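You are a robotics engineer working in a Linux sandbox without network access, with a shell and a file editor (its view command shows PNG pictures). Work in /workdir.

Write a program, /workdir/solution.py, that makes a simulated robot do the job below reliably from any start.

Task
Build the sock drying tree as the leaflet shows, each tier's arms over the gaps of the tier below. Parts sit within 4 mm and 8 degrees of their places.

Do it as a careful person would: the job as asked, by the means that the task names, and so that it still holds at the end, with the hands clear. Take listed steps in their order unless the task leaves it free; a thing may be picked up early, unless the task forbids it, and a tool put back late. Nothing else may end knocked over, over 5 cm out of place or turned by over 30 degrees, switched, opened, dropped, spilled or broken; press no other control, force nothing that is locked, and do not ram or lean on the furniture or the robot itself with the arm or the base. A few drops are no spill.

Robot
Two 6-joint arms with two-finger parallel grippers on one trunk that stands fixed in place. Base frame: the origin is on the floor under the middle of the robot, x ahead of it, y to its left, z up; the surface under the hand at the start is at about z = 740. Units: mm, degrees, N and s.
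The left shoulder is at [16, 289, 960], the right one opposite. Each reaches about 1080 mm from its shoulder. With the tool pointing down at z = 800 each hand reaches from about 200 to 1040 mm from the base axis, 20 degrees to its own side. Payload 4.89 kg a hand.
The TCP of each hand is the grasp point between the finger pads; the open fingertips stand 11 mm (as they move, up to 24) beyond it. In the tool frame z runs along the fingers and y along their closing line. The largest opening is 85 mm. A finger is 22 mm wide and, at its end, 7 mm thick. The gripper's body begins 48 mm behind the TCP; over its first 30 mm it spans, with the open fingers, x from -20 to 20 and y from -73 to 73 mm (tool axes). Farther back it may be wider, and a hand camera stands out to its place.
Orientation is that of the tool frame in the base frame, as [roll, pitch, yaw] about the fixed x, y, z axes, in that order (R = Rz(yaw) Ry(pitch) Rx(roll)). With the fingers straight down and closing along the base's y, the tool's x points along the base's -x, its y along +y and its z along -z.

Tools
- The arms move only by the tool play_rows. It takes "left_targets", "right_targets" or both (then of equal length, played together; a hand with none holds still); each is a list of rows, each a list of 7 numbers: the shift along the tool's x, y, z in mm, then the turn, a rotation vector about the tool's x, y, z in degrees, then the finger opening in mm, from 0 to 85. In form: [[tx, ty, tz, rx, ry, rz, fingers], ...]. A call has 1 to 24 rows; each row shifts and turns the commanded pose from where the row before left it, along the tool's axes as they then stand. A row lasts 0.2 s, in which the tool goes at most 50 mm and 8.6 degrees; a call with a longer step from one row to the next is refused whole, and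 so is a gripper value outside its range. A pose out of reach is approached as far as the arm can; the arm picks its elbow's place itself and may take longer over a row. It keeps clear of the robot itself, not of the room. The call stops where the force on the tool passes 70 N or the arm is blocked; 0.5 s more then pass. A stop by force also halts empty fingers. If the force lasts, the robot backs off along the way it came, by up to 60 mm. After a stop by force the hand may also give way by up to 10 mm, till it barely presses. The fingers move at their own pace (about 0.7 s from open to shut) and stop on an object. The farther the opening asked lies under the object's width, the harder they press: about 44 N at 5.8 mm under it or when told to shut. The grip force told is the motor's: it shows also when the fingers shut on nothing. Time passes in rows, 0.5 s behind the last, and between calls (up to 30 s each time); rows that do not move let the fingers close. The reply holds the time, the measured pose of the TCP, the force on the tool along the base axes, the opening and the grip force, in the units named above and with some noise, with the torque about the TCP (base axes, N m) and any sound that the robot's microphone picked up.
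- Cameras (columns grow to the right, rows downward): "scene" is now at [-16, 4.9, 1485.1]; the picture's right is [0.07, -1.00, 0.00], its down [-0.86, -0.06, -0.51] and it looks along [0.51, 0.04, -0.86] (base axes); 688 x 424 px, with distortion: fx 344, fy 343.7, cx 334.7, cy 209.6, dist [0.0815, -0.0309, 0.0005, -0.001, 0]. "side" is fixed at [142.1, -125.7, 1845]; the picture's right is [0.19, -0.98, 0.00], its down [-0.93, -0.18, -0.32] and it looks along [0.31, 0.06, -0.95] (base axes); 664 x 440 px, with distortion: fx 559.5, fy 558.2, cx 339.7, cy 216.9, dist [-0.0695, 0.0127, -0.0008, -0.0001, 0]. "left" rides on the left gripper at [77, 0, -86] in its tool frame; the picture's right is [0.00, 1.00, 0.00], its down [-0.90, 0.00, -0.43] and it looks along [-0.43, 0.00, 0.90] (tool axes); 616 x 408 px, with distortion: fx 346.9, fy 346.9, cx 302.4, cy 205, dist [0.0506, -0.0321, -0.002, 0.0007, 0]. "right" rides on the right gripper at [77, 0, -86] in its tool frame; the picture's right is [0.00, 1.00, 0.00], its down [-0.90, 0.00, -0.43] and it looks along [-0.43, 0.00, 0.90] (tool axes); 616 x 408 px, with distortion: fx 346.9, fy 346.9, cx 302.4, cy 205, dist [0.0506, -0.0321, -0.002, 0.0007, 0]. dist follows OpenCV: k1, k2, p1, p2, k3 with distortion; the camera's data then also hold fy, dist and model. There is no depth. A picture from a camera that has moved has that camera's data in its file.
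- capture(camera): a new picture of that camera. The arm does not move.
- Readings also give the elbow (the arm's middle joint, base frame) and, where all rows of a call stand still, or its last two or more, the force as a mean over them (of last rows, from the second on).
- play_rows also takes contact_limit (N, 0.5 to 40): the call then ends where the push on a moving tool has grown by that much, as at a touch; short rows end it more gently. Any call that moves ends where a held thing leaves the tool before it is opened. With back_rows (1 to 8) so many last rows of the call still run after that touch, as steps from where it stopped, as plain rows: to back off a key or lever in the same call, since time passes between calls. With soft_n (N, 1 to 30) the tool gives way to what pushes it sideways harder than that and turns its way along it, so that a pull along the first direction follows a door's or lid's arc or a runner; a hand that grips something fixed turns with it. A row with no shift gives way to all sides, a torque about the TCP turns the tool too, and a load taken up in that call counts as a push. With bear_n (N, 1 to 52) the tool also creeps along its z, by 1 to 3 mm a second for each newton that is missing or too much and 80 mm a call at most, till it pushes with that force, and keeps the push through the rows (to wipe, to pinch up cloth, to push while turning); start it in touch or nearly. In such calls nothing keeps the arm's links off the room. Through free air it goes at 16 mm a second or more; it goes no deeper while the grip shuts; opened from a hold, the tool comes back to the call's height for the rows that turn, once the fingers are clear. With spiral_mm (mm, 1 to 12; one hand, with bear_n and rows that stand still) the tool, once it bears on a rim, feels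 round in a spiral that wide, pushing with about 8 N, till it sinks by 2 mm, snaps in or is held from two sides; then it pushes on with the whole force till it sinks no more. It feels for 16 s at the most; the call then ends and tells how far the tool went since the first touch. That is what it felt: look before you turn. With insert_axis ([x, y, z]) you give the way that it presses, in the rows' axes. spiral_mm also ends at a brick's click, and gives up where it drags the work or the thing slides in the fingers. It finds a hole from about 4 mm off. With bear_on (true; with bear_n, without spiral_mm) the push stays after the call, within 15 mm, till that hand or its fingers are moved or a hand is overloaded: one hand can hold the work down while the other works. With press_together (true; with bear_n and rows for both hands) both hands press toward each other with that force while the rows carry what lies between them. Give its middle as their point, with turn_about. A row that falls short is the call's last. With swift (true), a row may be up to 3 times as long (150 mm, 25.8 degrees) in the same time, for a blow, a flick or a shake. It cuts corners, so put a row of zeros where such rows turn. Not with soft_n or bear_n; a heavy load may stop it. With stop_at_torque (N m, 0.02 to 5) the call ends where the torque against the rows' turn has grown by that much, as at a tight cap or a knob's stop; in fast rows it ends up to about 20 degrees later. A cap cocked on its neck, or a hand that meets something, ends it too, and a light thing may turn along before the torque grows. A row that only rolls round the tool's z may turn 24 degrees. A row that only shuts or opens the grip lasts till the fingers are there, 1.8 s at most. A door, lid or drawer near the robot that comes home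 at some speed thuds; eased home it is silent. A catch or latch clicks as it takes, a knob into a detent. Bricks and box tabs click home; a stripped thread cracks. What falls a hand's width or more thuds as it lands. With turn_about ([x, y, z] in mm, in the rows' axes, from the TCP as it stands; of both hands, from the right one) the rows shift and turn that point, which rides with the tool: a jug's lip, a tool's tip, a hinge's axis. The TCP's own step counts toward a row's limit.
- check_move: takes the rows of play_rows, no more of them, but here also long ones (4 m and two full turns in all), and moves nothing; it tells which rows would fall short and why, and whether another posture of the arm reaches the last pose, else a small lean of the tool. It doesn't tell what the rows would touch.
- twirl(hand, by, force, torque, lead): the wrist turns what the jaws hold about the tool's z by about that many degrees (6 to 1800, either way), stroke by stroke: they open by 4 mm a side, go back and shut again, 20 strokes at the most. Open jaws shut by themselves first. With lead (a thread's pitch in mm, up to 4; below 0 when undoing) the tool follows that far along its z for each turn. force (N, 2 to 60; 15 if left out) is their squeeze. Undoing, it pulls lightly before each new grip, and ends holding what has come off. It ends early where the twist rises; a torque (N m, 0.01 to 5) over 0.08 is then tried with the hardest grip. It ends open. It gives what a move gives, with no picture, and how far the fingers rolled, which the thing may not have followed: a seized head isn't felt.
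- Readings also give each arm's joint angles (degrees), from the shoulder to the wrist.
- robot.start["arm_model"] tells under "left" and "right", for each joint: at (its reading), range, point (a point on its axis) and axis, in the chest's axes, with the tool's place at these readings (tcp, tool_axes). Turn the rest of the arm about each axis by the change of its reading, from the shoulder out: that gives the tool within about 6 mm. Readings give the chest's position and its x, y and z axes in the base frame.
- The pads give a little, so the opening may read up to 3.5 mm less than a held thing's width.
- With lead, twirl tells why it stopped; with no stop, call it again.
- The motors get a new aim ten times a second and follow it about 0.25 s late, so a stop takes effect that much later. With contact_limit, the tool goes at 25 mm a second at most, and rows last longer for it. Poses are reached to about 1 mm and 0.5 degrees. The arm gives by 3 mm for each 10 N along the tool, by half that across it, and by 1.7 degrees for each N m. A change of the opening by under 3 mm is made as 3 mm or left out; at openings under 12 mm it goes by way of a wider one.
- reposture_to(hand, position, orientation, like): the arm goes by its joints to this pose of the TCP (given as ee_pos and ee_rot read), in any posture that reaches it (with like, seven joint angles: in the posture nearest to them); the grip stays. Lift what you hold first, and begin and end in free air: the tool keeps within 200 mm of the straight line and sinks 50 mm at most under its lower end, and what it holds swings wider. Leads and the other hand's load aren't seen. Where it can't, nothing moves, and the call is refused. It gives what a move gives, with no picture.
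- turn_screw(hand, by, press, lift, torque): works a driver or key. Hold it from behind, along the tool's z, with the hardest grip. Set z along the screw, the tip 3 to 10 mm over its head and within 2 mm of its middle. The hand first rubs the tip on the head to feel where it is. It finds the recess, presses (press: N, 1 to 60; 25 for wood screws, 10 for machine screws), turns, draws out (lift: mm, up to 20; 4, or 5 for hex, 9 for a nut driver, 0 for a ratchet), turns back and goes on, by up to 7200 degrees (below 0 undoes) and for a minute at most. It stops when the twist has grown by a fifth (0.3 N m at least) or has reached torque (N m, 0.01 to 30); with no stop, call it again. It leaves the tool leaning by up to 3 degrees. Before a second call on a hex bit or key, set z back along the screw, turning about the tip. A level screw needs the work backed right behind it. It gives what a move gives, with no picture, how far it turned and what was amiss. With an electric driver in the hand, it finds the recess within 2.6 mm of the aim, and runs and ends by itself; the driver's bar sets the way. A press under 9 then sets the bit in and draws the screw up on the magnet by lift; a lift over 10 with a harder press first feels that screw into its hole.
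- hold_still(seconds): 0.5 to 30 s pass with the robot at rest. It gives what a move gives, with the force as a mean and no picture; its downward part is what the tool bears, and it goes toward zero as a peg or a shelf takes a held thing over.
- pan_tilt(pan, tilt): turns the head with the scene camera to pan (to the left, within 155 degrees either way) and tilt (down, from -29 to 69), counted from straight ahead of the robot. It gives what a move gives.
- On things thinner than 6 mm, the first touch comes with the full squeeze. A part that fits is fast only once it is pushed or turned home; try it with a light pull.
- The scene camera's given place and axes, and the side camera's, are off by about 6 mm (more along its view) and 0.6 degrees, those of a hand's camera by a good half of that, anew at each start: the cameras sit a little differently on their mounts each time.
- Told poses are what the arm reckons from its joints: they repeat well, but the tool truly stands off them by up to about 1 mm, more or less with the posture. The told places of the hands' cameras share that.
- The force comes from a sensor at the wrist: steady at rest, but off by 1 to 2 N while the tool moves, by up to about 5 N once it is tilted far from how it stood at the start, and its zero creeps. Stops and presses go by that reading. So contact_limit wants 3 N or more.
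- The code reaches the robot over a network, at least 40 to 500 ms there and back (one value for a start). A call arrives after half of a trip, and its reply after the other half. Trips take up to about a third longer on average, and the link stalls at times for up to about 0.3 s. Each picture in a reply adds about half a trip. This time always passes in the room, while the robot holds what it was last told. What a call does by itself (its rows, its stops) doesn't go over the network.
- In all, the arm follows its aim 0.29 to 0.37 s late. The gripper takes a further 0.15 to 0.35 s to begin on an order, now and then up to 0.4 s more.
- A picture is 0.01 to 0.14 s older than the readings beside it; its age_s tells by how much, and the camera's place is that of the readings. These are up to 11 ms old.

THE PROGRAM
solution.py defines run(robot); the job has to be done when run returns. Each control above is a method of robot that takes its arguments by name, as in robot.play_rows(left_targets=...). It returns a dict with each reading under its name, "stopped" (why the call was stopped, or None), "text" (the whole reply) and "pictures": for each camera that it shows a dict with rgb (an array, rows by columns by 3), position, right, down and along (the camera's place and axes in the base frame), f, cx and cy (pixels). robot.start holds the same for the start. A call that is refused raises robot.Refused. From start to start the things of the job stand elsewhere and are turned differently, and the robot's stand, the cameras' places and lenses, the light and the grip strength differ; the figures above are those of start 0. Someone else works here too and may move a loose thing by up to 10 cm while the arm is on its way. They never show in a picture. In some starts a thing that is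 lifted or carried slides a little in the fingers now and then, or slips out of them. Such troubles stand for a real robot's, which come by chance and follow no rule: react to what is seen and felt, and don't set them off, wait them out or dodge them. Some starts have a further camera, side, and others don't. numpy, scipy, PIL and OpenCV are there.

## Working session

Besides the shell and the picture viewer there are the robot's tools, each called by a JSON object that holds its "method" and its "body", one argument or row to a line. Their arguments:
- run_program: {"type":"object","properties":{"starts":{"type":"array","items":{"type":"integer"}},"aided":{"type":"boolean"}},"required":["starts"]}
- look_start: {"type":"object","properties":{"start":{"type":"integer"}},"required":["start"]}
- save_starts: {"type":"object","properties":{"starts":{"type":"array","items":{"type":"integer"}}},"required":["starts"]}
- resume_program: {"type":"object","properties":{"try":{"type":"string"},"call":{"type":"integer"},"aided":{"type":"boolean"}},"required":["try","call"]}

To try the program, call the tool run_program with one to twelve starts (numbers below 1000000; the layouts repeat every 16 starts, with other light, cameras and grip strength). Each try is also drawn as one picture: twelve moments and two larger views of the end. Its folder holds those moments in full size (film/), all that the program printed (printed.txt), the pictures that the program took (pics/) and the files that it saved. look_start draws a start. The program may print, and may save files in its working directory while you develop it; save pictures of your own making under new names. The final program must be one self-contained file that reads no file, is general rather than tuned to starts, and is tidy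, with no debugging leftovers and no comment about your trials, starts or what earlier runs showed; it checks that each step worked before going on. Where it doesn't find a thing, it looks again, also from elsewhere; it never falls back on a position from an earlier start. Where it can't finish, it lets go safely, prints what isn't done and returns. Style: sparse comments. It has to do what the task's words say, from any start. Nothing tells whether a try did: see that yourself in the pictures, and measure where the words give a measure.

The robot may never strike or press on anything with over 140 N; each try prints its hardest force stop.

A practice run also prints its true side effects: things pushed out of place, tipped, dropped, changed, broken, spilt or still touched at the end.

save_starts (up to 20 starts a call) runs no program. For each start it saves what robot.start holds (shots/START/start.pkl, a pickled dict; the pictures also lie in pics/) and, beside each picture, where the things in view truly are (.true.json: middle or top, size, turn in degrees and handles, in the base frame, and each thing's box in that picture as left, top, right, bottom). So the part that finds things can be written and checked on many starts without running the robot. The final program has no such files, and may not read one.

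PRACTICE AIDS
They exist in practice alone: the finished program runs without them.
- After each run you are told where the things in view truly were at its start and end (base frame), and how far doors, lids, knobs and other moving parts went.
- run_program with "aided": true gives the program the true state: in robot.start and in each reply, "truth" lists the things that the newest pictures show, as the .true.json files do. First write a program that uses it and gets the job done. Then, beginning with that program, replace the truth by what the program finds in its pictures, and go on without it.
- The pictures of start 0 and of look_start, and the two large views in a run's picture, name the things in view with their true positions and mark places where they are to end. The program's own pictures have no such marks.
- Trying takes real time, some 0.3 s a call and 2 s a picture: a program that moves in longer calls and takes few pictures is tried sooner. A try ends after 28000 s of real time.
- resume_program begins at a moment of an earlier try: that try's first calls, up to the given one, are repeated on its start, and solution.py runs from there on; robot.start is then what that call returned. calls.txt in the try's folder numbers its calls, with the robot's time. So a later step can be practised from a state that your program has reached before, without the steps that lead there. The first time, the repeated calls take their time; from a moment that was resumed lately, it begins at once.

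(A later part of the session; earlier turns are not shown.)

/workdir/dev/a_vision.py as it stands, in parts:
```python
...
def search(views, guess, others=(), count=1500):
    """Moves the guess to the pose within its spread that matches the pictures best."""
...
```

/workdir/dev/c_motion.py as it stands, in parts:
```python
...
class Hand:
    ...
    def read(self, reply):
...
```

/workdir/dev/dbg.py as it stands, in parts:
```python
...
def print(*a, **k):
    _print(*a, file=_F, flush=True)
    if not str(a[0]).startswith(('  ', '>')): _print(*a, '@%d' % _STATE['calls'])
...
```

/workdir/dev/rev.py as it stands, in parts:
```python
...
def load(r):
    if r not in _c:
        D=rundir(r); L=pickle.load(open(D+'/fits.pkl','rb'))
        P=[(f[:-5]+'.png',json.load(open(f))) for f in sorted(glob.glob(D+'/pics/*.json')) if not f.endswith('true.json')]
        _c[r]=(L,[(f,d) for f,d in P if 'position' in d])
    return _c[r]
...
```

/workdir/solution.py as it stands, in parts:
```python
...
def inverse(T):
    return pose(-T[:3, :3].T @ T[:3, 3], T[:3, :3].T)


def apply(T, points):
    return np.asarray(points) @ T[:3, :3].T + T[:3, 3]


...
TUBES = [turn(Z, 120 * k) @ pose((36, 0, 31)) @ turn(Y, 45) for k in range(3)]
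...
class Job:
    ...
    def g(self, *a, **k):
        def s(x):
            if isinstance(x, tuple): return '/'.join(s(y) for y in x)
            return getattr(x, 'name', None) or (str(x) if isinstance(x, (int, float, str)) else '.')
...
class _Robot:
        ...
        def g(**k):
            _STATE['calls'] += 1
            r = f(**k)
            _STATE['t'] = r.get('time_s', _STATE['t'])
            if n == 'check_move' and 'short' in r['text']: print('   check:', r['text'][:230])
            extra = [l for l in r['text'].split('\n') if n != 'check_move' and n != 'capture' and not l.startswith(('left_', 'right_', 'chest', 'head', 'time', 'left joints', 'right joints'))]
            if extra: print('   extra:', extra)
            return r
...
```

```bash
cd /workdir/runs; grep -nE '^>|!!|Setback|seat' 017_start40/log.txt | cut -c1-150 | sed -n 55,150p
```

```text
325:> confirm arm/0 0.5/0.5/4/1.5/1.5/2 t=348 call=184 cpu=59
329:   seat arm 0.87 [ 0.1  0.5 -1.1] 2.7
330:> add arm/1 t=348 call=186 cpu=61
332:> watch left arm/1 . t=357 call=188 cpu=62
335:> pick right arm . . t=360 call=191 cpu=62
345:> carry right arm/1 . t=369 call=196 cpu=63
348:> insert right arm/1 t=374 call=199 cpu=63
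353:> let_go right 28.0 t=382 call=202 cpu=65
356:> confirm arm/1 0.5/0.5/4/1.5/1.5/2 t=386 call=204 cpu=65
360:   seat arm 0.84 [-0.9 -0.2 -1.4] 3.8
361:> add arm/2 t=386 call=206 cpu=68
363:> watch left arm/2 . t=397 call=209 cpu=68
365:> pick right arm . . t=399 call=211 cpu=68
375:> carry right arm/2 . t=408 call=216 cpu=68
378:> insert right arm/2 t=413 call=219 cpu=69
383:> let_go right 28.0 t=421 call=222 cpu=71
386:> confirm arm/2 0.5/0.5/4/1.5/1.5/2 t=425 call=224 cpu=71
390:   seat arm 0.67 [ 0.3 -0.5 -1. ] 2.3
391:> add stem/. t=425 call=226 cpu=72
393:> watch right stem/. . t=431 call=228 cpu=73
395:> pick left stem . . t=437 call=230 cpu=73
402:> carry left stem/. . t=446 call=235 cpu=74
405:> insert left stem/. t=450 call=238 cpu=74
410:> let_go left 44.0 t=459 call=241 cpu=77
413:> confirm stem/. 0.5/0.5/4/1.5/1.5/2 t=463 call=243 cpu=77
417:   seat stem 0.77 [-0.4 -0.1  0.3] 0.1
418:> add arm/0 t=463 call=245 cpu=80
420:> watch left arm/0 . t=474 call=248 cpu=81
422:> pick right arm . . t=478 call=250 cpu=81
432:> carry right arm/0 . t=487 call=255 cpu=81
435:> insert right arm/0 t=496 call=259 cpu=82
440:> let_go right 28.0 t=504 call=262 cpu=84
443:> confirm arm/0 0.5/0.5/4/1.5/1.5/2 t=508 call=264 cpu=84
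447:   seat arm 0.82 [-0.  -0.2 -0.3] 2.6
448:> add arm/1 t=508 call=266 cpu=86
451:> watch left arm/1 . t=520 call=270 cpu=86
453:> pick right arm . . t=522 call=272 cpu=86
463:> carry right arm/1 . t=531 call=277 cpu=87
467:> insert right arm/1 t=545 call=283 cpu=88
472:> let_go right 28.0 t=553 call=286 cpu=90
475:> confirm arm/1 0.5/0.5/4/1.5/1.5/2 t=556 call=288 cpu=90
479:   seat arm 0.89 [-0.   0.4 -0.4] 2.1
480:> add arm/2 t=556 call=290 cpu=92
482:> watch left arm/2 . t=571 call=294 cpu=92
484:> pick right arm . . t=575 call=296 cpu=92
495:> carry right arm/2 . t=585 call=302 cpu=93
498:> insert right arm/2 t=590 call=305 cpu=93
510:  !! insert the tree is not where it was
511:  !! add the tree is not where it was
512:Setback: the tree is not where it was.
513:> recover t=602 call=313 cpu=97
514:> locate_tree left t=606 call=315 cpu=97
518:> find_foot left . t=614 call=320 cpu=97
531:> add arm/2 t=618 call=323 cpu=99
532:> watch left arm/2 . t=618 call=323 cpu=100
534:> carry right arm/2 . t=626 call=325 cpu=100
537:  !! carry the tree is not where it was
538:  !! add the tree is not where it was
539:Setback: the tree is not where it was.
540:> recover t=626 call=326 cpu=100
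541:> locate_tree left t=629 call=328 cpu=100
544:> find_foot left . t=635 call=332 cpu=101
557:> add arm/2 t=639 call=335 cpu=104
558:> lay_back right t=639 call=335 cpu=104
562:> let_go right 21.0 t=650 call=338 cpu=104
565:  !! add the arm needs another grip
566:Setback: the arm needs another grip.
567:> recover t=654 call=340 cpu=104
568:> locate_tree right t=656 call=342 cpu=104
572:> find_foot right . t=665 call=348 cpu=104
586:> add arm/2 t=671 call=352 cpu=108
587:> find arm t=671 call=352 cpu=108
589:> inspect arm . t=678 call=355 cpu=110
599:> watch left arm/2 . t=698 call=365 cpu=113
601:> pick right arm . . t=704 call=367 cpu=113
611:> carry right arm/2 . t=713 call=372 cpu=113
614:  !! carry the tree is not where it was
615:  !! add the tree is not where it was
616:Setback: the tree is not where it was.
617:> recover t=713 call=373 cpu=114
618:> locate_tree left t=716 call=375 cpu=114
621:> find_foot left . t=726 call=380 cpu=114
633:> add arm/2 t=730 call=383 cpu=117
634:> watch left arm/2 . t=730 call=383 cpu=117
636:> carry right arm/2 . t=736 call=385 cpu=118
639:  !! carry the tree is not where it was
640:  !! add the tree is not where it was
641:Setback: the tree is not where it was.
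642:> recover t=736 call=386 cpu=119
643:> locate_tree left t=740 call=388 cpu=119
645:> find_foot left . t=744 call=391 cpu=119
658:> add arm/2 t=747 call=394 cpu=122
659:> lay_back right t=747 call=394 cpu=122
663:> let_go right 21.0 t=758 call=397 cpu=122
666:  !! add the arm needs another grip
667:Setback: the arm needs another grip.
```

```bash
cd /workdir/runs; sed -n 480,540p 017_start40/log.txt | cut -c1-260; cd ../dev; cat show.py; python3 show.py 2 1 ../runs/017_start35/pics/036_left.png ../runs/017_start35/pics/040_left.png
```

```text
> add arm/2 t=556 call=290 cpu=92
   play r 49  [ 310.9 -284.   831.3] e [ 0.  -0.6  0.6] 0.1 F [ 0.1  0.8 -2.3] w 20.9 
> watch left arm/2 . t=571 call=294 cpu=92
   play l 15  [ 271.9   69.1 1059.5] e [-0.3  0.2 -0.7] 0.4 F [ 0.5 -1.7  0. ] w 85.3 
> pick right arm . . t=575 call=296 cpu=92
   fit#245 fit arm 0.98/103 [288.7, -230.5, 762.2] d[0.4, -1.0, -0.0, -0.0, -0.0, 0.0] 
   fit#246 fit arm 0.98/103 [288.7, -230.5, 762.2] d[0.4, -0.9, -0.0, -0.0, -0.0, 0.0] 
   fit#247 fit arm 0.98/25 [288.7, -230.2, 762.2] d[0.0, 0.1, -0.3, 0.0, 0.0, 0.0] 
   fit#248 fit arm 0.36/67 [289.3, -313.6, 762.2] d[0.0, 0.0, 0.9, -0.0, -0.0, -0.0] 
   fit#249 fit arm 0.98/103 [288.7, -230.5, 762.2] d[0.1, -0.3, -0.0, -0.0, -0.0, 0.0] 
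   play r 4  [ 301.  -285.   798.9] e [ 0.2 -0.6  0.5] 0.1 F [ 0.7  1.1 -1.7] w 20.9 
   play r 10 {'contact_limit': 8} [ 292.7 -285.3  774.9] e [-0.1 -0.8  1.2] 0.1 F [-0.1  0.7 -1.1] w 20.9 
   play r 3  [ 292.7 -285.2  774.9] e [-0.1 -0.7  1.2] 0.1 F [ 0.2  0.7 -1.3] w 11.9 
   play r 9  [ 293.2 -284.3  845.4] e [0.4 0.2 1.7] 0.1 F [-0.2  1.6 -1.9] w 11.9 
   play r 2  [ 292.8 -285.3  843.1] e [-0.  -0.8 -0.6] 0.2 F [ 0.2  1.  -1.6] w 11.9 
> carry right arm/2 . t=585 call=302 cpu=93
   fit#250 fit_top stem 0.83/240 [383.5, 19.7, 897.2] d[-1.3, 0.4, 0.2, 0.1, -0.1, 0.1] 
   play r 21  [ 400.7  -73.4 1003.2] e [-0.1 -0.4 -1.2] 0.4 F [ 1.1 -0.7 -0.2] w 11.9 
> insert right arm/2 t=590 call=305 cpu=93
   fit#251 fit_top stem 0.80/342 [384.4, 19.2, 897.1] d[-0.4, -0.1, 0.0, 0.0, 0.1, 0.1] 
   fit#252 fit_at_tree arm 0.74/101 [395.9, -44.5, 957.3] d[0.3, -0.3, -2.4, 0.0, -0.3, -0.0] | stem 0.80/338 [384.6, 19.1, 897.1] d[0.2, -0.1, -0.0, 0.0, 0.0, 0.1] 
   fit#253 fit_at_tree arm 0.73/101 [395.9, -44.5, 957.3] d[0.4, -0.3, -2.4, 0.0, -0.3, -0.0] | stem 0.79/338 [384.6, 19.1, 897.1] d[0.2, -0.1, -0.0, 0.0, 0.0, 0.1] 
   extra: ["stopped in row 19 (right hand): the force on the tool changed by as much as was asked; the commanded pose now lies on the row's line, as far along as the tool got"]
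   play r 24 {'contact_limit': 6} [397.6 -54.1 980.3] e [ 1.5 -8.8  7.2] 0.4 F [ 1.2 -0.4 -0.8] w 11.9 stopped in row 19 (right hand): the force on the tool changed by as much as was asked; the commanded pose now lies on the row's line, as far along as the too
   extra: ["stopped in row 8 (right hand): the force on the tool changed by as much as was asked; the commanded pose now lies on the row's line, as far along as the tool got"]
   play r 14 {'contact_limit': 10} [397.2 -51.7 979.7] e [ 1.1 -6.4  6.6] 0.3 F [ 0.7 -1.2  0.3] w 11.9 stopped in row 8 (right hand): the force on the tool changed by as much as was asked; the commanded pose now lies on the row's line, as far along as the too
   play r 8  [ 401.   -74.2 1000.5] e [-0.3 -0.7 -1.4] 0.6 F [ 1.9  0.3 -1.4] w 11.9 
   play r 2  [ 401.2  -73.3 1002. ] e [-0.1  0.2  0.1] 0.2 F [ 1.1  0.3 -1.8] w 11.9 
   fit#254 fit_top stem 0.17/337 [384.5, 19.2, 897.7] d[-0.1, 0.1, 0.6, 0.3, -0.3, -1.1] 
   fit#255 fit_top stem 0.17/331 [388.0, 12.3, 897.6] d[3.4, -6.8, 0.6, -0.3, 0.9, -1.7] 
  !! insert the tree is not where it was
  !! add the tree is not where it was
Setback: the tree is not where it was.
> recover t=602 call=313 cpu=97
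> locate_tree left t=606 call=315 cpu=97
   play l 15  [ 470.9  320.3 1031.3] e [0.9 0.3 1.1] 0.2 F [ 0.5 -0.3 -0.4] w 85.3 
   extra: ['heard: thud']
   play r 15  [ 471.1 -320.  1030.1] e [ 1.1  0.  -0.1] 0.4 F [ 1.5 -0.3 -1. ] w 11.9 
> find_foot left . t=614 call=320 cpu=97
   play l 13  [ 366.2   18.  1154.6] e [-0.7 -0.6 -0.4] 0.7 F [ 0.  -0.6 -0.2] w 85.3 
   fit#256 fit_foot foot 0.23/123 [750.2, 13.5, 774.4] d[0.9, 0.4, 0.0, -0.0, -0.0, -0.0] 
   fit#257 fit_foot foot 0.89/119 [383.9, 19.5, 780.3] d[0.1, 0.2, -0.0, 0.0, 0.0, -0.0] 
   fit#258 fit_foot socket 0.00/0 [383.9, 19.5, 780.3] d[0.0, 0.0, 0.0, 0.0, 0.0, 0.0] 
   fit#259 fit_foot socket 0.00/0 [383.9, 19.5, 780.3] d[0.0, 0.0, 0.0, 0.0, 0.0, 0.0] 
   fit#260 fit_foot socket 0.00/0 [383.9, 19.5, 780.3] d[0.0, 0.0, 0.0, 0.0, 0.0, 0.0] 
   fit#261 fit_foot socket 0.00/0 [383.9, 19.5, 780.3] d[0.0, 0.0, 0.0, 0.0, 0.0, 0.0] 
   fit#262 locate_tree stem 0.22/308 [383.9, 21.0, 897.1] d[-0.0, 1.5, -0.0, -0.0, 0.0, -4.1] 
   fit#263 locate_tree stem 0.25/314 [383.7, 19.3, 897.1] d[-0.2, -0.1, 0.0, -0.0, -0.1, 27.2] 
   fit#264 locate_tree stem 0.24/313 [383.1, 20.5, 897.1] d[-0.8, 1.1, 0.0, -0.1, 0.0, 14.7] 
   fit#265 locate_tree stem 0.26/313 [383.1, 20.5, 897.0] d[-0.8, 1.1, -0.0, -0.1, 0.0, -0.3] 
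   fit#266 locate_tree stem 0.23/313 [384.0, 20.9, 897.1] d[0.1, 1.5, -0.0, -0.1, -0.1, 27.0] 
> add arm/2 t=618 call=323 cpu=99
> watch left arm/2 . t=618 call=323 cpu=100
   play l 23  [ 470.   139.3 1029.9] e [ 0.3 -0.5  0.3] 0.5 F [ 0.2 -1.2 -0.6] w 85.3 
> carry right arm/2 . t=626 call=325 cpu=100
   fit#267 fit_top stem 0.16/204 [382.7, 20.8, 897.0] d[-0.4, 0.3, -0.1, 0.0, -0.0, 2.1] 
   fit#268 fit_top stem 0.19/191 [387.5, 21.5, 896.6] d[4.4, 1.0, -0.4, -0.6, 0.1, -4.8] 
  !! carry the tree is not where it was
  !! add the tree is not where it was
Setback: the tree is not where it was.
> recover t=626 call=326 cpu=100
import sys,pickle,cv2,numpy as np
def load(f):
    if f.endswith('.pkl'): return pickle.load(open(f,'rb'))['rgb'][:,:,::-1].copy()
    return cv2.imread(f)
cols=int(sys.argv[1]); sc=float(sys.argv[2]); fs=sys.argv[3:]
ims=[]
for f in fs:
    crop=None
    if '@' in f: f,c=f.split('@'); crop=list(map(int,c.split(',')))
    im=load(f)
    if crop: im=im[crop[1]:crop[3],crop[0]:crop[2]]
    im=cv2.resize(im,None,fx=sc,fy=sc,interpolation=cv2.INTER_CUBIC if sc>1 else cv2.INTER_AREA)
    import os
    if os.environ.get('FLIP'): im=im[::-1,::-1].copy()
    cv2.putText(im,f.split('/')[-1],(4,14),0,.5,(0,0,255),1); ims.append(im)
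H=max(i.shape[0] for i in ims);W=max(i.shape[1] for i in ims)
ims=[cv2.copyMakeBorder(i,0,H-i.shape[0],0,W-i.shape[1],0) for i in ims]
while len(ims)%cols: ims.append(ims[0]*0)
cv2.imwrite(os.environ.get('OUT','/tmp/v.png'),np.vstack([np.hstack(ims[i:i+cols]) for i in range(0,len(ims),cols)]))
```

View /tmp/v.png

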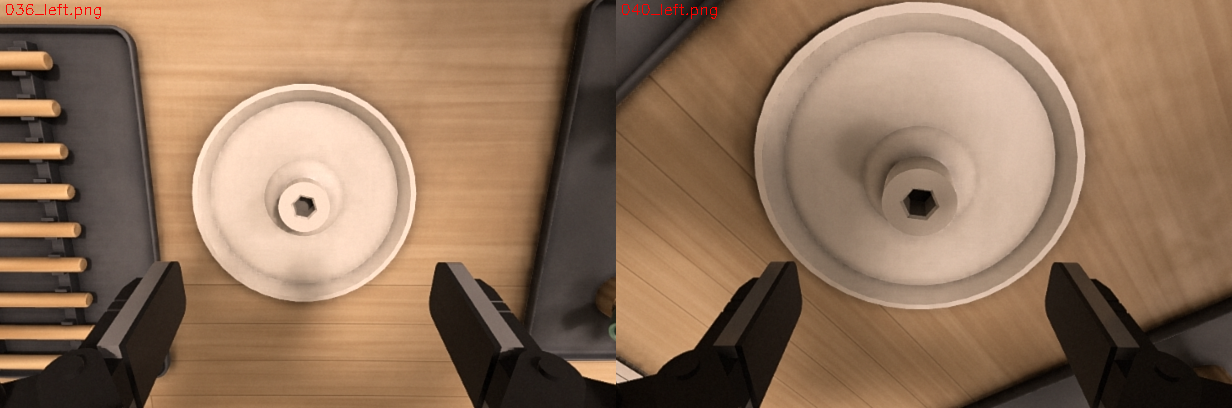

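```bash
cd /workdir/dev; S=420 C=4 python3 rev.py 17/40 252 254; sed -n 300,320p ../runs/017_start40/calls.txt | cut -c1-200
```

```text
300 581.4 s play_rows
301 583.9 s play_rows
302 584.9 s play_rows
303 585.0 s capture
304 585.5 s check_move
305 590.4 s play_rows
306 590.5 s capture
307 590.6 s capture
308 596.7 s play_rows
309 599.0 s play_rows
310 601.2 s play_rows
311 602.3 s play_rows
312 602.4 s capture
313 602.5 s capture
314 605.2 s hold_still
315 606.3 s hold_still
316 606.4 s check_move
317 610.1 s play_rows
318 610.2 s check_move
319 613.8 s play_rows
320 613.9 s capture
```

View /tmp/v.png

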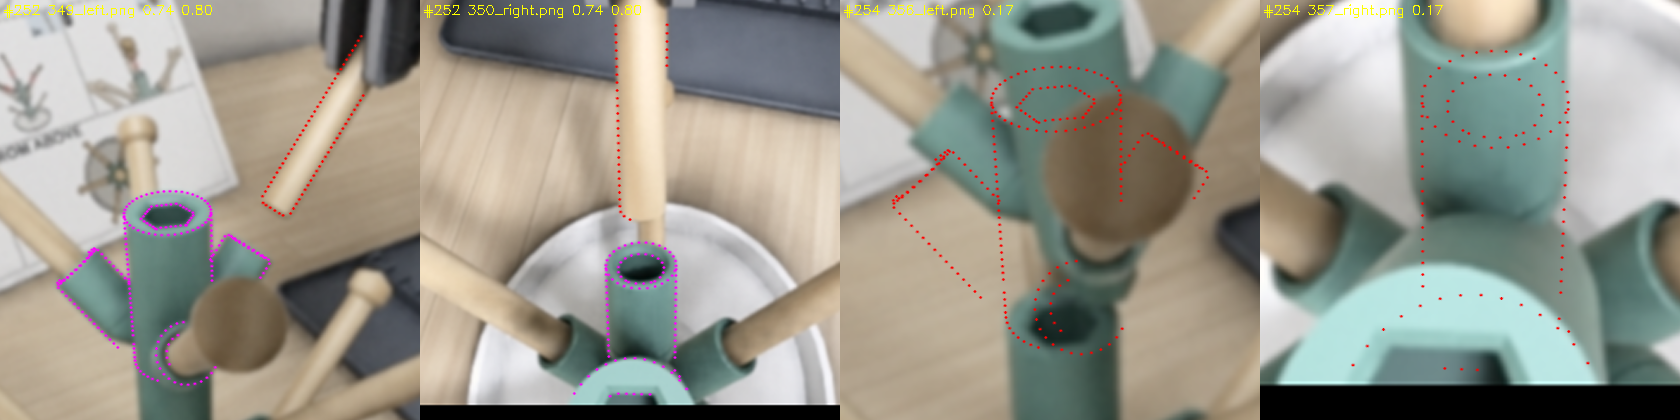

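```bash
cd /workdir/runs; python3 - <<'E'
import glob,re
for f in sorted(glob.glob('01[3-7]_start*/log.txt')):
    L=open(f).read().split('\n'); cur=None; n=0; k=0
    for i,l in enumerate(L):
        if l.startswith('> '): cur=l
        if cur and cur.startswith('> insert') and 'contact_limit' in l and l.strip().startswith('play'):
            n+=1
            m=re.search(r"limit': (\d+)\} \[(.*?)\] e \[(.*?)\] ([\d.]+) F \[(.*?)\] w ([\d.]+) ?(.*)",l)
            e=[float(x) for x in m.group(3).split()]; d=sum(x*x for x in e)**.5
            if d>3.0: print(f[:11],cur[9:45],'lim',m.group(1),'e',e,'%.1f'%d,'F',m.group(5),m.group(7)[:18])
    print(f,n)
E
```

```text
013_start0/log.txt 7
013_start1/ right arm/0 t=163 call=83 cpu=33 lim 6 e [-12.3, 10.8, 16.4] 23.2 F -1.1  1.9  1.2 stopped in row 10 
013_start1/ right arm/0 t=163 call=83 cpu=33 lim 6 e [-12.5, 10.1, 15.5] 22.3 F -0.6  1.8  1.1 stopped in row 10 
013_start1/ right arm/0 t=163 call=83 cpu=33 lim 6 e [-12.2, 9.4, 15.8] 22.1 F -0.7  2.   1.2 stopped in row 11 
013_start1/ right arm/0 t=163 call=83 cpu=33 lim 6 e [-11.8, 10.0, 15.5] 21.9 F -0.6  1.8  0.9 stopped in row 11 
013_start1/ right arm/0 t=163 call=83 cpu=33 lim 6 e [-13.5, 9.6, 16.2] 23.2 F 0.3 1.2 0.4 stopped in row 10 
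013_start1/ right arm/0 t=163 call=83 cpu=33 lim 6 e [-13.1, 10.1, 15.6] 22.7 F -1.1  1.7  1.  stopped in row 11 
013_start1/ right arm/0 t=163 call=83 cpu=33 lim 6 e [-12.7, 10.6, 16.5] 23.4 F -0.3  1.5  1.  stopped in row 10 
013_start1/log.txt 8
013_start10/log.txt 7
013_start11/log.txt 7
013_start6/ right arm/2 t=446 call=210 cpu=60 lim 6 e [6.3, -17.0, 19.3] 26.5 F  0.5 -0.5  0.1 stopped in row 9 (
013_start6/ right arm/2 t=446 call=210 cpu=60 lim 6 e [6.4, -18.2, 18.5] 26.7 F  0.4 -0.9  0.2 stopped in row 9 (
013_start6/ right arm/2 t=446 call=210 cpu=60 lim 6 e [6.9, -17.7, 19.2] 27.0 F -0.3 -0.6  0.3 stopped in row 8 (
013_start6/ right arm/2 t=446 call=210 cpu=60 lim 6 e [6.9, -18.6, 18.5] 27.1 F  0.1 -0.1 -0.6 stopped in row 8 (
013_start6/ right arm/2 t=446 call=210 cpu=60 lim 6 e [7.1, -18.2, 18.9] 27.2 F  0.  -1.7  1.  stopped in row 8 (
013_start6/ right arm/2 t=446 call=210 cpu=60 lim 6 e [0.8, -2.3, 1.9] 3.1 F -0.1 -0.8  0.2 stopped in row 23 
013_start6/ right arm/2 t=446 call=210 cpu=60 lim 6 e [6.9, -16.8, 18.4] 25.9 F  0.1 -0.6  0.2 stopped in row 9 (
013_start6/log.txt 14
013_start8/log.txt 2
014_start0/log.txt 13
014_start1/log.txt 13
014_start10/log.txt 13
014_start13/log.txt 13
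014_start15 right arm/2 t=626 call=303 cpu=113 lim 6 e [-3.1, -13.9, 15.5] 21.0 F -1.1 -1.7  1.6 stopped in row 12 
014_start15/log.txt 14
014_start6/log.txt 12
015_start12/log.txt 13
015_start14/log.txt 13
015_start3/log.txt 13
015_start4/log.txt 13
015_start7/log.txt 13
015_start9/log.txt 13
016_start19/log.txt 1
016_start20/log.txt 1
016_start23/log.txt 2
016_start25/log.txt 2
016_start28/log.txt 2
016_start30/log.txt 2
017_start32/log.txt 13
017_start33 right arm/0 t=530 call=271 cpu=83 lim 6 e [2.6, 15.6, 15.6] 22.2 F -0.3  0.6  0.7 stopped in row 11 
017_start33 right arm/0 t=530 call=271 cpu=83 lim 6 e [1.3, 16.3, 15.3] 22.4 F -0.5  0.1  0.4 stopped in row 12 
017_start33 right arm/2 t=644 call=324 cpu=99 lim 6 e [13.5, -8.2, 16.2] 22.6 F -0.4 -0.1 -0.4 stopped in row 11 
017_start33 right arm/2 t=644 call=324 cpu=99 lim 6 e [13.5, -10.4, 16.6] 23.8 F  0.5 -0.3  1.1 stopped in row 11 
017_start33/log.txt 17
017_start34/log.txt 13
017_start35/log.txt 0
017_start36 right arm/2 t=669 call=312 cpu=95 lim 6 e [3.0, -13.2, 15.2] 20.4 F  0.1 -1.4  1.2 stopped in row 13 
017_start36/log.txt 14
017_start37/log.txt 13
017_start38 right arm/1 t=631 call=281 cpu=87 lim 6 e [-9.9, -12.5, 16.1] 22.7 F -0.8 -0.4  2.7 stopped in row 11 
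017_start38 right arm/1 t=631 call=281 cpu=87 lim 6 e [-9.8, -12.8, 15.9] 22.6 F -0.7 -0.5  1.6 stopped in row 10 
017_start38/log.txt 15
017_start39/log.txt 13
017_start40 right arm/2 t=590 call=305 cpu=93 lim 6 e [1.5, -8.8, 7.2] 11.5 F  1.2 -0.4 -0.8 stopped in row 19 
017_start40 right arm/2 t=590 call=305 cpu=93 lim 10 e [1.1, -6.4, 6.6] 9.3 F  0.7 -1.2  0.3 stopped in row 8 (
017_start40/log.txt 13
017_start41/log.txt 13
017_start42 right arm/2 t=600 call=302 cpu=91 lim 6 e [14.4, -8.3, 15.9] 23.0 F  0.5  0.5 -1.2 stopped in row 11 
017_start42 right arm/2 t=600 call=302 cpu=91 lim 6 e [14.4, -8.6, 16.3] 23.4 F  0.   0.  -0.8 stopped in row 11 
017_start42/log.txt 15
017_start43 right arm/0 t=587 call=257 cpu=88 lim 6 e [1.7, 16.0, 15.2] 22.1 F 0.9 0.5 0.6 stopped in row 12 
017_start43 right arm/0 t=587 call=257 cpu=88 lim 6 e [2.9, 14.7, 15.2] 21.3 F 0.9 0.3 0.4 stopped in row 11 
017_start43/log.txt 15
```

```bash
cd /workdir/runs; for a in "33 271" "33 324" "36 312" "38 281" "42 302" "43 257"; do set -- $a; echo "== $1"; awk -v c="call=$2 " '/^> /{on=($0 ~ /insert/ && index($0,c))} on' 017_start$1/log.txt | grep -v extra | sed 's/stopped in row.*//' | cut -c1-200 | grep -v fit_top | awk '!(/fit_at_tree/ && (++n%2==0))'; done
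```

```text
== 33
> insert right arm/0 t=530 call=271 cpu=83
   fit#243 fit_at_tree arm 0.91/74 [349.8, 57.0, 954.4] d[0.8, 0.3, 0.3, -0.2, 0.3, 0.2] | stem 0.77/361 [344.0, -6.2, 896.7] d[0.1, 0.0, 0.1, -0.0, 0.0, -0.1] 
   play r 23 {'contact_limit': 6} [352.9  75.  986.8] e [ 2.6 15.6 15.6] 0.2 F [-0.3  0.6  0.7] w 12.0 
   play r 5  [353.8  88.9 998.8] e [-0.3  0.8 -1.1] 0.0 F [ 0.   0.  -0.4] w 12.0 
   fit#246 fit_at_tree arm 0.92/74 [350.5, 58.1, 955.1] d[0.5, 0.1, -0.2, -0.1, -0.0, 0.1] | stem 0.78/359 [343.8, -7.4, 897.0] d[0.2, -0.3, 0.2, 0.3, 0.0, 0.6] 
   play r 24 {'contact_limit': 6} [352.3  75.  986.5] e [ 1.3 16.3 15.3] 0.4 F [-0.5  0.1  0.4] w 12.0 
   play r 5  [353.1  88.5 999.5] e [-0.5  0.5  0.1] 0.0 F [-0.2  0.1 -0.4] w 12.0 
   fit#249 fit_at_tree arm 0.90/74 [349.3, 57.9, 955.6] d[-0.1, -0.1, 0.2, -0.1, 0.0, 0.1] | stem 0.79/358 [343.7, -7.3, 897.1] d[-0.0, 0.0, 0.0, 0.0, 0.0, 0.1] 
   play r 24 {'contact_limit': 6} [349.4  58.9 972.6] e [-0.3  1.6 -0.3] 0.4 F [-0.1  0.5  0. ] w 12.0 
== 33
> insert right arm/2 t=644 call=324 cpu=99
   fit#273 fit_at_tree arm 0.85/116 [397.5, -45.6, 956.4] d[-0.8, -0.5, -1.2, -0.0, -0.3, 0.0] | stem 0.77/337 [344.6, -6.2, 896.7] d[0.2, 0.5, 0.0, -0.0, 0.0, 0.0] 
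   play r 24 {'contact_limit': 6} [409.9 -50.6 988. ] e [13.5 -8.2 16.2] 0.3 F [-0.4 -0.1 -0.4] w 12.0 
   play r 5  [ 420.2  -59.3 1000.5] e [-0.1 -1.4 -0.3] 0.0 F [ 0.  -0.2 -0.8] w 12.0 
   fit#276 fit_at_tree arm 0.86/104 [397.5, -43.7, 955.8] d[-0.2, -0.0, 0.2, -0.1, 0.1, 0.1] | stem 0.73/338 [344.3, -6.0, 896.4] d[-0.0, 0.0, -0.1, -0.0, -0.0, 0.0] 
   play r 24 {'contact_limit': 6} [409.7 -52.  988.4] e [ 13.5 -10.4  16.6] 0.5 F [ 0.5 -0.3  1.1] w 12.0 
   play r 5  [419.9 -58.9 999.2] e [ 0.4 -0.1 -1.2] 0.1 F [-0.3  0.2 -0.8] w 12.0 
   fit#279 fit_at_tree arm 0.88/106 [396.6, -42.7, 953.5] d[1.1, -0.1, 0.9, -0.0, -0.0, 0.0] | stem 0.72/339 [344.3, -5.9, 896.5] d[0.0, 0.0, 0.0, 0.0, 0.0, -0.0] 
   play r 23 {'contact_limit': 6} [396.6 -41.5 973.9] e [ 0.7 -0.3 -0.3] 0.4 F [ 0.5 -0.5  0.3] w 12.0 
== 36
> insert right arm/2 t=669 call=312 cpu=95
   fit#255 fit_at_tree arm 0.87/106 [538.3, -82.4, 958.0] d[2.1, 0.2, -2.0, 0.2, 0.1, -0.2] | stem 0.79/346 [525.3, -22.0, 897.4] d[-0.3, -0.0, -0.0, -0.0, 0.0, 0.0] 
   play r 24 {'contact_limit': 6} [ 542.5 -101.9  985.4] e [  3.  -13.2  15.2] 0.4 F [ 0.1 -1.4  1.2] w 12.0 
   play r 6  [ 545.9 -116.8  998.5] e [ 0.4 -0.8 -1.4] 0.1 F [ 0.4  0.7 -0.8] w 12.0 
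   play r 2  [ 545.1 -116.2 1000.4] e [-0.4 -0.2  0.5] 0.1 F [ 0.4  0.2 -1.2] w 12.0 
   fit#258 fit_at_tree arm 0.85/109 [537.8, -83.9, 958.2] d[0.2, -0.1, 0.0, 0.0, -0.0, -0.0] | stem 0.78/345 [525.2, -21.7, 897.6] d[0.0, 0.0, 0.0, -0.0, 0.0, 0.0] 
   play r 23 {'contact_limit': 6} [539.5 -89.8 971.4] e [ 0.2 -1.2  0.9] 0.2 F [ 0.7  0.  -0.3] w 12.0 
== 38
> insert right arm/1 t=631 call=281 cpu=87
   fit#246 fit_at_tree arm 0.81/97 [403.7, 15.7, 957.5] d[-1.2, -0.3, -1.3, 0.1, -0.1, -0.2] | stem 0.75/341 [445.6, 66.1, 897.0] d[0.0, -0.1, -0.1, -0.1, -0.0, 0.0] 
   play r 24 {'contact_limit': 6} [393.3   7.8 986.5] e [ -9.9 -12.5  16.1] 0.1 F [-0.8 -0.4  2.7] w 11.5 
   play r 5  [385.2  -2.6 998.8] e [-0.1 -0.6 -0.5] 0.1 F [-0.1  0.1  0.3] w 11.5 
   fit#249 fit_at_tree arm 0.81/98 [405.0, 16.1, 955.7] d[0.2, -0.2, 0.4, -0.0, 0.2, 0.0] | stem 0.75/345 [445.5, 66.5, 896.8] d[0.1, 0.0, -0.0, -0.0, -0.0, 0.0] 
   play r 23 {'contact_limit': 6} [393.7   7.7 986.6] e [ -9.8 -12.8  15.9] 0.3 F [-0.7 -0.5  1.6] w 11.5 
   play r 5  [385.9  -2.5 999. ] e [ 0.2 -0.3 -0.4] 0.0 F [-0.4  0.2  0.3] w 11.5 
   fit#252 fit_at_tree arm 0.82/98 [405.3, 16.2, 955.7] d[-0.2, -0.1, 0.2, 0.0, 0.1, -0.0] | stem 0.75/346 [445.6, 66.5, 896.7] d[0.1, -0.0, -0.0, -0.0, 0.0, -0.0] 
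   play r 24 {'contact_limit': 6} [404.4  21.8 972.7] e [-0.2 -0.1  0.4] 0.2 F [-0.9 -0.6  2.8] w 11.5 
== 42
> insert right arm/2 t=600 call=302 cpu=91
   fit#252 fit_at_tree arm 0.90/91 [540.7, 3.0, 958.0] d[-1.0, 0.1, -2.3, 0.0, 0.1, -0.0] | stem 0.79/335 [484.4, 35.6, 896.5] d[0.1, -0.2, -0.2, -0.0, -0.1, 0.0] 
   play r 24 {'contact_limit': 6} [552.9  -6.  985.7] e [14.4 -8.3 15.9] 0.5 F [ 0.5  0.5 -1.2] w 11.8 
   play r 5  [563.6 -12.2 996.9] e [-0.   0.2 -1.4] 0.0 F [-0.5  0.3 -0.8] w 11.8 
   fit#255 fit_at_tree arm 0.88/91 [540.2, 2.7, 954.8] d[-0.6, -0.0, -0.4, -0.0, 0.2, 0.0] | stem 0.79/337 [484.4, 35.7, 896.5] d[-0.0, -0.0, -0.0, -0.0, 0.0, 0.0] 
   play r 24 {'contact_limit': 6} [552.9  -5.1 985.7] e [14.4 -8.6 16.3] 0.1 F [ 0.   0.  -0.8] w 11.8 
   play r 5  [563.7 -11.2 997.4] e [ 0.3  0.  -0.6] 0.1 F [-0.7 -0.2 -0.9] w 11.8 
   fit#258 fit_at_tree arm 0.89/92 [540.1, 3.4, 955.0] d[0.4, 0.1, -0.0, 0.0, -0.2, -0.0] | stem 0.78/337 [484.2, 35.7, 896.4] d[-0.1, -0.1, -0.0, 0.0, 0.0, -0.0] 
   play r 24 {'contact_limit': 6} [538.2   3.4 971.4] e [ 0.8 -0.6  0.7] 0.2 F [ 1.  -0.7  2.4] w 11.8 
== 43
> insert right arm/0 t=587 call=257 cpu=88
   fit#246 fit_at_tree arm 0.90/75 [625.0, 4.6, 956.5] d[-1.5, 0.1, -1.7, -0.1, -0.1, 0.1] | stem 0.86/359 [614.8, -59.5, 896.9] d[-0.1, 0.2, -0.0, 0.1, 0.1, -0.1] 
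   play r 24 {'contact_limit': 6} [626.1  19.1 986.6] e [ 1.7 16.  15.2] 0.5 F [0.9 0.5 0.6] w 11.5 
   play r 5  [628.4  32.4 999.4] e [ 0.3  0.3 -0.4] 0.0 F [ 0.6 -0.4  0. ] w 11.5 
   fit#249 fit_at_tree arm 0.92/70 [624.4, 4.6, 955.4] d[-0.2, -0.1, 0.3, -0.1, 0.5, 0.1] | stem 0.86/357 [614.5, -60.7, 896.8] d[-0.1, -0.2, -0.0, 0.0, 0.0, -0.0] 
   play r 24 {'contact_limit': 6} [627.3  16.2 986.9] e [ 2.9 14.7 15.2] 0.2 F [0.9 0.3 0.4] w 11.5 
   play r 5  [ 629.2   30.7 1000.5] e [-0.2  1.  -0.1] 0.0 F [ 1.   0.1 -0.2] w 11.5 
   fit#252 fit_at_tree arm 0.84/68 [624.9, 3.6, 956.6] d[-0.1, -0.0, -0.4, 0.0, 0.3, -0.0] | stem 0.84/358 [614.8, -60.7, 896.7] d[0.0, 0.0, -0.1, 0.0, 0.0, -0.1] 
   play r 24 {'contact_limit': 6} [625.5   1.8 973.4] e [0.3 2.  0.7] 0.2 F [0.9 0.7 0.2] w 11.5 
```

```bash
cd /workdir; python3 - <<'E'
import json,glob
f=glob.glob('shots/0/pics/*scene.true.json')[0]
d=json.load(open(f))
print(type(d))
for t in (d if isinstance(d,list) else d.get('things',[]))[:30]: print(t)
E
cd runs; python3 - <<'E'
import glob,re,numpy as np
np.set_printoptions(precision=2,suppress=True)
R={0:[],1:[],2:[]};S={0:[],1:[],2:[]}
for f in sorted(glob.glob('01[4-7]_start*/log.txt')):
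    L=open(f).read().split('\n'); cur=''; first=False
    for i,l in enumerate(L):
        if l.startswith('> '): cur=l; first=True
        if cur.startswith('> insert') and 'fit_at_tree arm' in l and first:
            first=False
            m=re.findall(r"\[(.*?)\]",l); p=eval(m[0]); d=eval(m[1]); st=eval(m[2])
            tier=int(round((st[2]-777)/60)); R[tier].append(list(d)+[st[2]-776-60*tier])
        if 'seat arm' in l:
            m=re.search(r"\[(.*?)\] ([\d.]+)",l); S[tier].append([float(x) for x in m.group(1).split()]+[float(m.group(2))])
for k in R:
    a=np.array(R[k]); print(k,len(a),'median',np.median(a,0),'mad',1.48*np.median(abs(a-np.median(a,0)),0))
    a=np.array(S[k]); print('  seat',len(a),'median',np.median(a,0),'mad',1.48*np.median(abs(a-np.median(a,0)),0))
E
```

```text
<class 'dict'>
{'name': 'drying tree foot', 'centre': [413.0, 2.0, 758.0], 'size': [184.0, 184.0, 36.0], 'yaw': 89.0, 'tilt': 0, 'foot_top_z': [740.0, 776.0], 'box': [308, 179, 383, 245]}
{'name': 'tree stem', 'centre': [482.0, 235.0, 784.0], 'size': [69.0, 78.0, 78.0], 'yaw': -76.0, 'tilt': 0, 'foot_top_z': [745.0, 823.0], 'handles': [[480.0, 243.0, 812.0]], 'box': [238, 161, 267, 189]}
{'name': 'wooden arm', 'centre': [275.0, -251.0, 762.0], 'size': [18.0, 18.0, 132.0], 'yaw': 177.0, 'tilt': 90, 'foot_top_z': [752.0, 772.0], 'box': [426, 265, 490, 279]}
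{'name': 'wooden arm', 'centre': [308.0, -253.0, 762.0], 'size': [18.0, 18.0, 132.0], 'yaw': -3.0, 'tilt': 90, 'foot_top_z': [752.0, 772.0], 'box': [426, 251, 488, 265]}
{'name': 'wooden arm', 'centre': [340.0, -254.0, 762.0], 'size': [18.0, 18.0, 132.0], 'yaw': -3.0, 'tilt': 90, 'foot_top_z': [752.0, 772.0], 'box': [426, 238, 486, 251]}
{'name': 'tree stem', 'centre': [390.0, 327.0, 784.0], 'size': [69.0, 78.0, 78.0], 'yaw': -36.0, 'tilt': 0, 'foot_top_z': [745.0, 823.0], 'handles': [[384.0, 332.0, 812.0]], 'box': [185, 192, 220, 222]}
{'name': 'wooden arm', 'centre': [372.0, -256.0, 762.0], 'size': [18.0, 18.0, 132.0], 'yaw': -3.0, 'tilt': 90, 'foot_top_z': [752.0, 772.0], 'box': [426, 226, 484, 239]}
{'name': 'wooden arm', 'centre': [403.0, -258.0, 762.0], 'size': [18.0, 18.0, 132.0], 'yaw': -3.0, 'tilt': 90, 'foot_top_z': [752.0, 772.0], 'box': [425, 214, 482, 226]}
{'name': 'wooden arm', 'centre': [434.0, -259.0, 762.0], 'size': [18.0, 18.0, 132.0], 'yaw': 177.0, 'tilt': 90, 'foot_top_z': [752.0, 772.0], 'box': [425, 203, 482, 214]}
{'name': 'tree stem', 'centre': [298.0, 223.0, 784.0], 'size': [69.0, 78.0, 78.0], 'yaw': -106.0, 'tilt': 0, 'foot_top_z': [745.0, 823.0], 'handles': [[300.0, 231.0, 812.0]], 'box': [221, 224, 258, 254]}
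{'name': 'wooden arm', 'centre': [467.0, -261.0, 762.0], 'size': [18.0, 18.0, 132.0], 'yaw': -3.0, 'tilt': 90, 'foot_top_z': [752.0, 772.0], 'box': [425, 192, 480, 203]}
{'name': 'wooden arm', 'centre': [499.0, -262.0, 762.0], 'size': [18.0, 18.0, 132.0], 'yaw': -3.0, 'tilt': 90, 'foot_top_z': [752.0, 772.0], 'box': [425, 181, 479, 193]}
{'name': 'wooden arm', 'centre': [530.0, -264.0, 762.0], 'size': [18.0, 18.0, 132.0], 'yaw': 177.0, 'tilt': 90, 'foot_top_z': [752.0, 772.0], 'box': [424, 172, 478, 182]}
{'name': 'wooden finial', 'centre': [278.0, 340.0, 767.0], 'size': [30.0, 30.0, 44.0], 'yaw': -86.0, 'tilt': 0, 'foot_top_z': [745.0, 789.0], 'box': [181, 242, 198, 259]}
{'name': 'drying tree leaflet', 'centre': [768.0, 17.0, 873.0], 'size': [420.0, 193.0, 265.0], 'yaw': -90.0, 'tilt': 0, 'foot_top_z': [740.0, 1005.0], 'box': [263, 2, 442, 138]}
{'name': 'grey dowel tray', 'centre': [403.0, -260.0, 751.0], 'size': [250.0, 310.0, 22.0], 'yaw': -93.0, 'tilt': 0, 'foot_top_z': [740.0, 762.0], 'box': [400, 166, 517, 293]}
0 74 median [-0.35  0.1  -0.75  0.    0.05  0.    0.9 ] mad [0.67 0.59 1.11 0.15 0.37 0.15 0.3 ]
  seat 33 median [-0.1 -0.2 -0.7  2.5] mad [0.3  0.44 0.59 0.15]
1 69 median [-0.4  0.  -0.7  0.   0.1  0.   0.9] mad [0.74 0.44 0.89 0.15 0.3  0.15 0.44]
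  seat 33 median [-0.3 -0.2 -0.7  2.5] mad [0.3  0.44 0.44 0.3 ]
2 69 median [-0.4  0.1 -0.6  0.   0.1  0.   1. ] mad [1.04 0.3  0.89 0.15 0.3  0.15 0.44]
  seat 32 median [-0.3   0.1  -0.65  2.6 ] mad [0.3  0.44 0.37 0.22]
```

```bash
cd /workdir/dev; cat > xlib.py <<'E'
import numpy as np, cv2
from scipy.spatial.transform import Rotation
np.set_printoptions(precision=1, suppress=True, linewidth=200)
class H:
    def __init__(s, robot, name='right'):
        s.r, s.n = robot, name; s.read(robot.hold_still(seconds=0.5), 'start')
    def read(s, r, tag):
        s.p = np.array(r[s.n+'_ee_pos']); s.R = Rotation.from_euler('xyz', r[s.n+'_ee_rot'], degrees=True).as_matrix()
        print(tag, s.p, 'F', np.array(r.get(s.n+'_mean force', r[s.n+'_contact_force'])), 'T', r[s.n+'_torque'], 'w', r[s.n+'_grip_width'], (r['stopped'] or '')[:40]); return r
    def mv(s, v, n, o, tag='', still=2, **k):
        d = s.R.T @ np.array(v, float) / max(n, 1)
        return s.read(s.r.play_rows(**{s.n+'_targets': [[*map(float, d), 0, 0, 0, o]] * n + [[0]*6+[o]]*still}, **k), tag)
def truth(robot, cam='left'):
    r = robot.capture(camera=cam)
    for t in r.get('truth', []):
        if t['centre'][2] > 890 : print('   ', t['name'], t['centre'], t['yaw'], t['tilt'])
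E
cat xlib.py > ../solution.py; cat >> ../solution.py <<'E'
def run(robot):
    h = H(robot)
    truth(robot); truth(robot,'right')
    h.mv((0,0,0),0,28,'open',3)
    truth(robot)
    h.mv((0,0,60),4,28,'up')
    truth(robot)
E
```

```text
(no output)
```

{"method": "resume_program", "body": {
  "try": "017_start40",
  "call": 309,
  "aided": true
}}

```text
start 40: the program ran to its end; ended at 604 s after 7 calls; force stops 0; side effects: none; picture: runs/018_start40/film.png
truly, at the start (base frame, mm): drying tree foot middle [385.0, 19.0, 758.0], turned -21.0 degrees; tree stem middle [496.0, 241.0, 784.0], turned -88.0 degrees; wooden arm middle [289.0, -272.0, 762.0], turned -180.0 degrees; wooden arm middle [322.0, -272.0, 762.0], turned 0.0 degrees; wooden arm middle [354.0, -272.0, 762.0], turned 0.0 degrees; tree stem middle [425.0, 349.0, 784.0], turned -48.0 degrees; wooden arm middle [386.0, -272.0, 762.0], turned 0.0 degrees; wooden arm middle [418.0, -271.0, 762.0], turned 0.0 degrees; wooden arm middle [449.0, -271.0, 762.0], turned -180.0 degrees; tree stem middle [313.0, 266.0, 784.0], turned -118.0 degrees; wooden arm middle [482.0, -271.0, 762.0], turned 0.0 degrees; wooden arm middle [514.0, -271.0, 762.0], turned 0.0 degrees; wooden arm middle [545.0, -271.0, 762.0], turned -180.0 degrees; wooden finial middle [317.0, 384.0, 767.0], turned -98.0 degrees; drying tree leaflet middle [771.0, 11.0, 873.0], turned -78.0 degrees; grey stem tray middle [413.0, 306.0, 751.0], turned -98.0 degrees
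truly, at the end (base frame, mm): drying tree foot middle [385.0, 19.0, 758.0], turned -21.0 degrees; tree stem middle [386.0, 12.0, 917.0], turned -81.0 degrees; wooden arm middle [401.0, -70.0, 952.0], turned 157.0 degrees; wooden arm middle [321.0, 44.0, 955.0], turned 1.0 degrees; wooden arm middle [437.0, 63.0, 955.0], turned -124.0 degrees; tree stem middle [392.0, 17.0, 857.0], turned -21.0 degrees; wooden arm middle [448.0, -5.0, 895.0], turned 176.0 degrees; wooden arm middle [332.0, -24.0, 895.0], turned 56.0 degrees; wooden arm middle [374.0, 86.0, 895.0], turned -64.0 degrees; tree stem middle [386.0, 11.0, 797.0], turned -81.0 degrees; wooden arm middle [396.0, -48.0, 835.0], turned 116.0 degrees; wooden arm middle [321.0, 43.0, 835.0], turned -4.0 degrees; wooden arm middle [437.0, 62.0, 835.0], turned -124.0 degrees; wooden finial middle [317.0, 384.0, 767.0], turned -98.0 degrees; grey dowel tray middle [417.0, -273.0, 751.0], turned -90.0 degrees; grey stem tray middle [413.0, 306.0, 751.0], turned -98.0 degrees
start [397.2 -52.5 978.9] F [ 1.1 -1.2  1.8] T [-0.13, 0.17, 0.0] w 11.9 
    tree stem [384.0, 25.0, 919.0] -81.0 6
    wooden arm [398.0, -53.0, 960.0] 152.0 61
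    wooden arm [319.0, 61.0, 952.0] 8.0 50
    wooden arm [434.0, 80.0, 952.0] -129.0 51
    wooden arm [446.0, 7.0, 900.0] 169.0 44
    wooden arm [330.0, -12.0, 900.0] 60.0 44
    tree stem [384.0, 25.0, 919.0] -81.0 6
    wooden arm [398.0, -53.0, 960.0] 152.0 61
    wooden arm [319.0, 62.0, 952.0] 8.0 50
    wooden arm [434.0, 80.0, 952.0] -129.0 51
    wooden arm [446.0, 7.0, 900.0] 169.0 44
    wooden arm [330.0, -12.0, 900.0] 60.0 44
open [397.3 -52.5 978.4] F [ 1.6 -0.3  0.5] T [-0.01, 0.24, -0.01] w 27.7 
    tree stem [386.0, 12.0, 917.0] -81.0 0
    wooden arm [401.0, -71.0, 952.0] 157.0 65
    wooden arm [321.0, 44.0, 955.0] 1.0 47
    wooden arm [437.0, 63.0, 955.0] -124.0 47
    wooden arm [448.0, -5.0, 895.0] 176.0 47
    wooden arm [332.0, -24.0, 895.0] 56.0 47
    wooden arm [374.0, 86.0, 895.0] -64.0 47
up [ 396.9  -51.6 1038.4] F [ 0.9  0.3 -0.8] T [-0.06, 0.12, 0.0] w 28.1 
    tree stem [386.0, 12.0, 917.0] -81.0 0
    wooden arm [401.0, -70.0, 952.0] 157.0 65
    wooden arm [321.0, 44.0, 955.0] 1.0 47
    wooden arm [437.0, 63.0, 955.0] -124.0 47
    wooden arm [448.0, -5.0, 895.0] 176.0 47
    wooden arm [332.0, -24.0, 895.0] 56.0 47
    wooden arm [374.0, 86.0, 895.0] -64.0 47
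```

```bash
cd /workdir/dev
python3 - <<'E'
from rev import *
L,P=load('17/40')
e=L[252]; A,S=[g['pose'] for g in e['guesses']]
sock=S@TUBES[2]; print(sock.round(3)); r=inverse(sock)@A; print(r.round(3)); print('tip',apply(r,-24*Z))
E
cat xlib.py > ../solution.py; cat >> ../solution.py <<'E'
def run(robot):
    h = H(robot)
    u = np.array([np.cos(np.radians(-80.3)), np.sin(np.radians(-80.3)), 0]); Z=np.array([0,0,1.])
    ax, sx = (u+Z)/2**.5, (u-Z)/2**.5
    truth(robot,'right')
    home = np.array([396.1,-45.3,973.1]); ready = home + 40.7*ax
    for off in (-4.0, -3.0, -2.0, -1.0):
        print('OFF', off)
        h.mv(ready + off*sx - h.p, 2, 0, 'aim')
        h.mv(-12*ax, 3, 0, 'near')
        h.mv(-13*ax, 8, 0, 'in 9', contact_limit=6)
        truth(robot,'right')
        h.mv(ready + off*sx - h.p, 6, 0, 'out')
    truth(robot,'right')
E
sed -i 's/> 890 :/> 910 :/' ../solution.py
```

```text
[[  0.13   0.98   0.13 391.26]
 [ -0.69   0.18  -0.69 -16.3 ]
 [ -0.71  -0.     0.71 928.04]
 [  0.     0.     0.     1.  ]]
[[-0.94  0.34 -0.01 -0.47]
 [-0.34 -0.94 -0.   -0.67]
 [-0.01  0.    1.   40.88]
 [ 0.    0.    0.    1.  ]]
tip [-0.17 -0.62 16.88]
```

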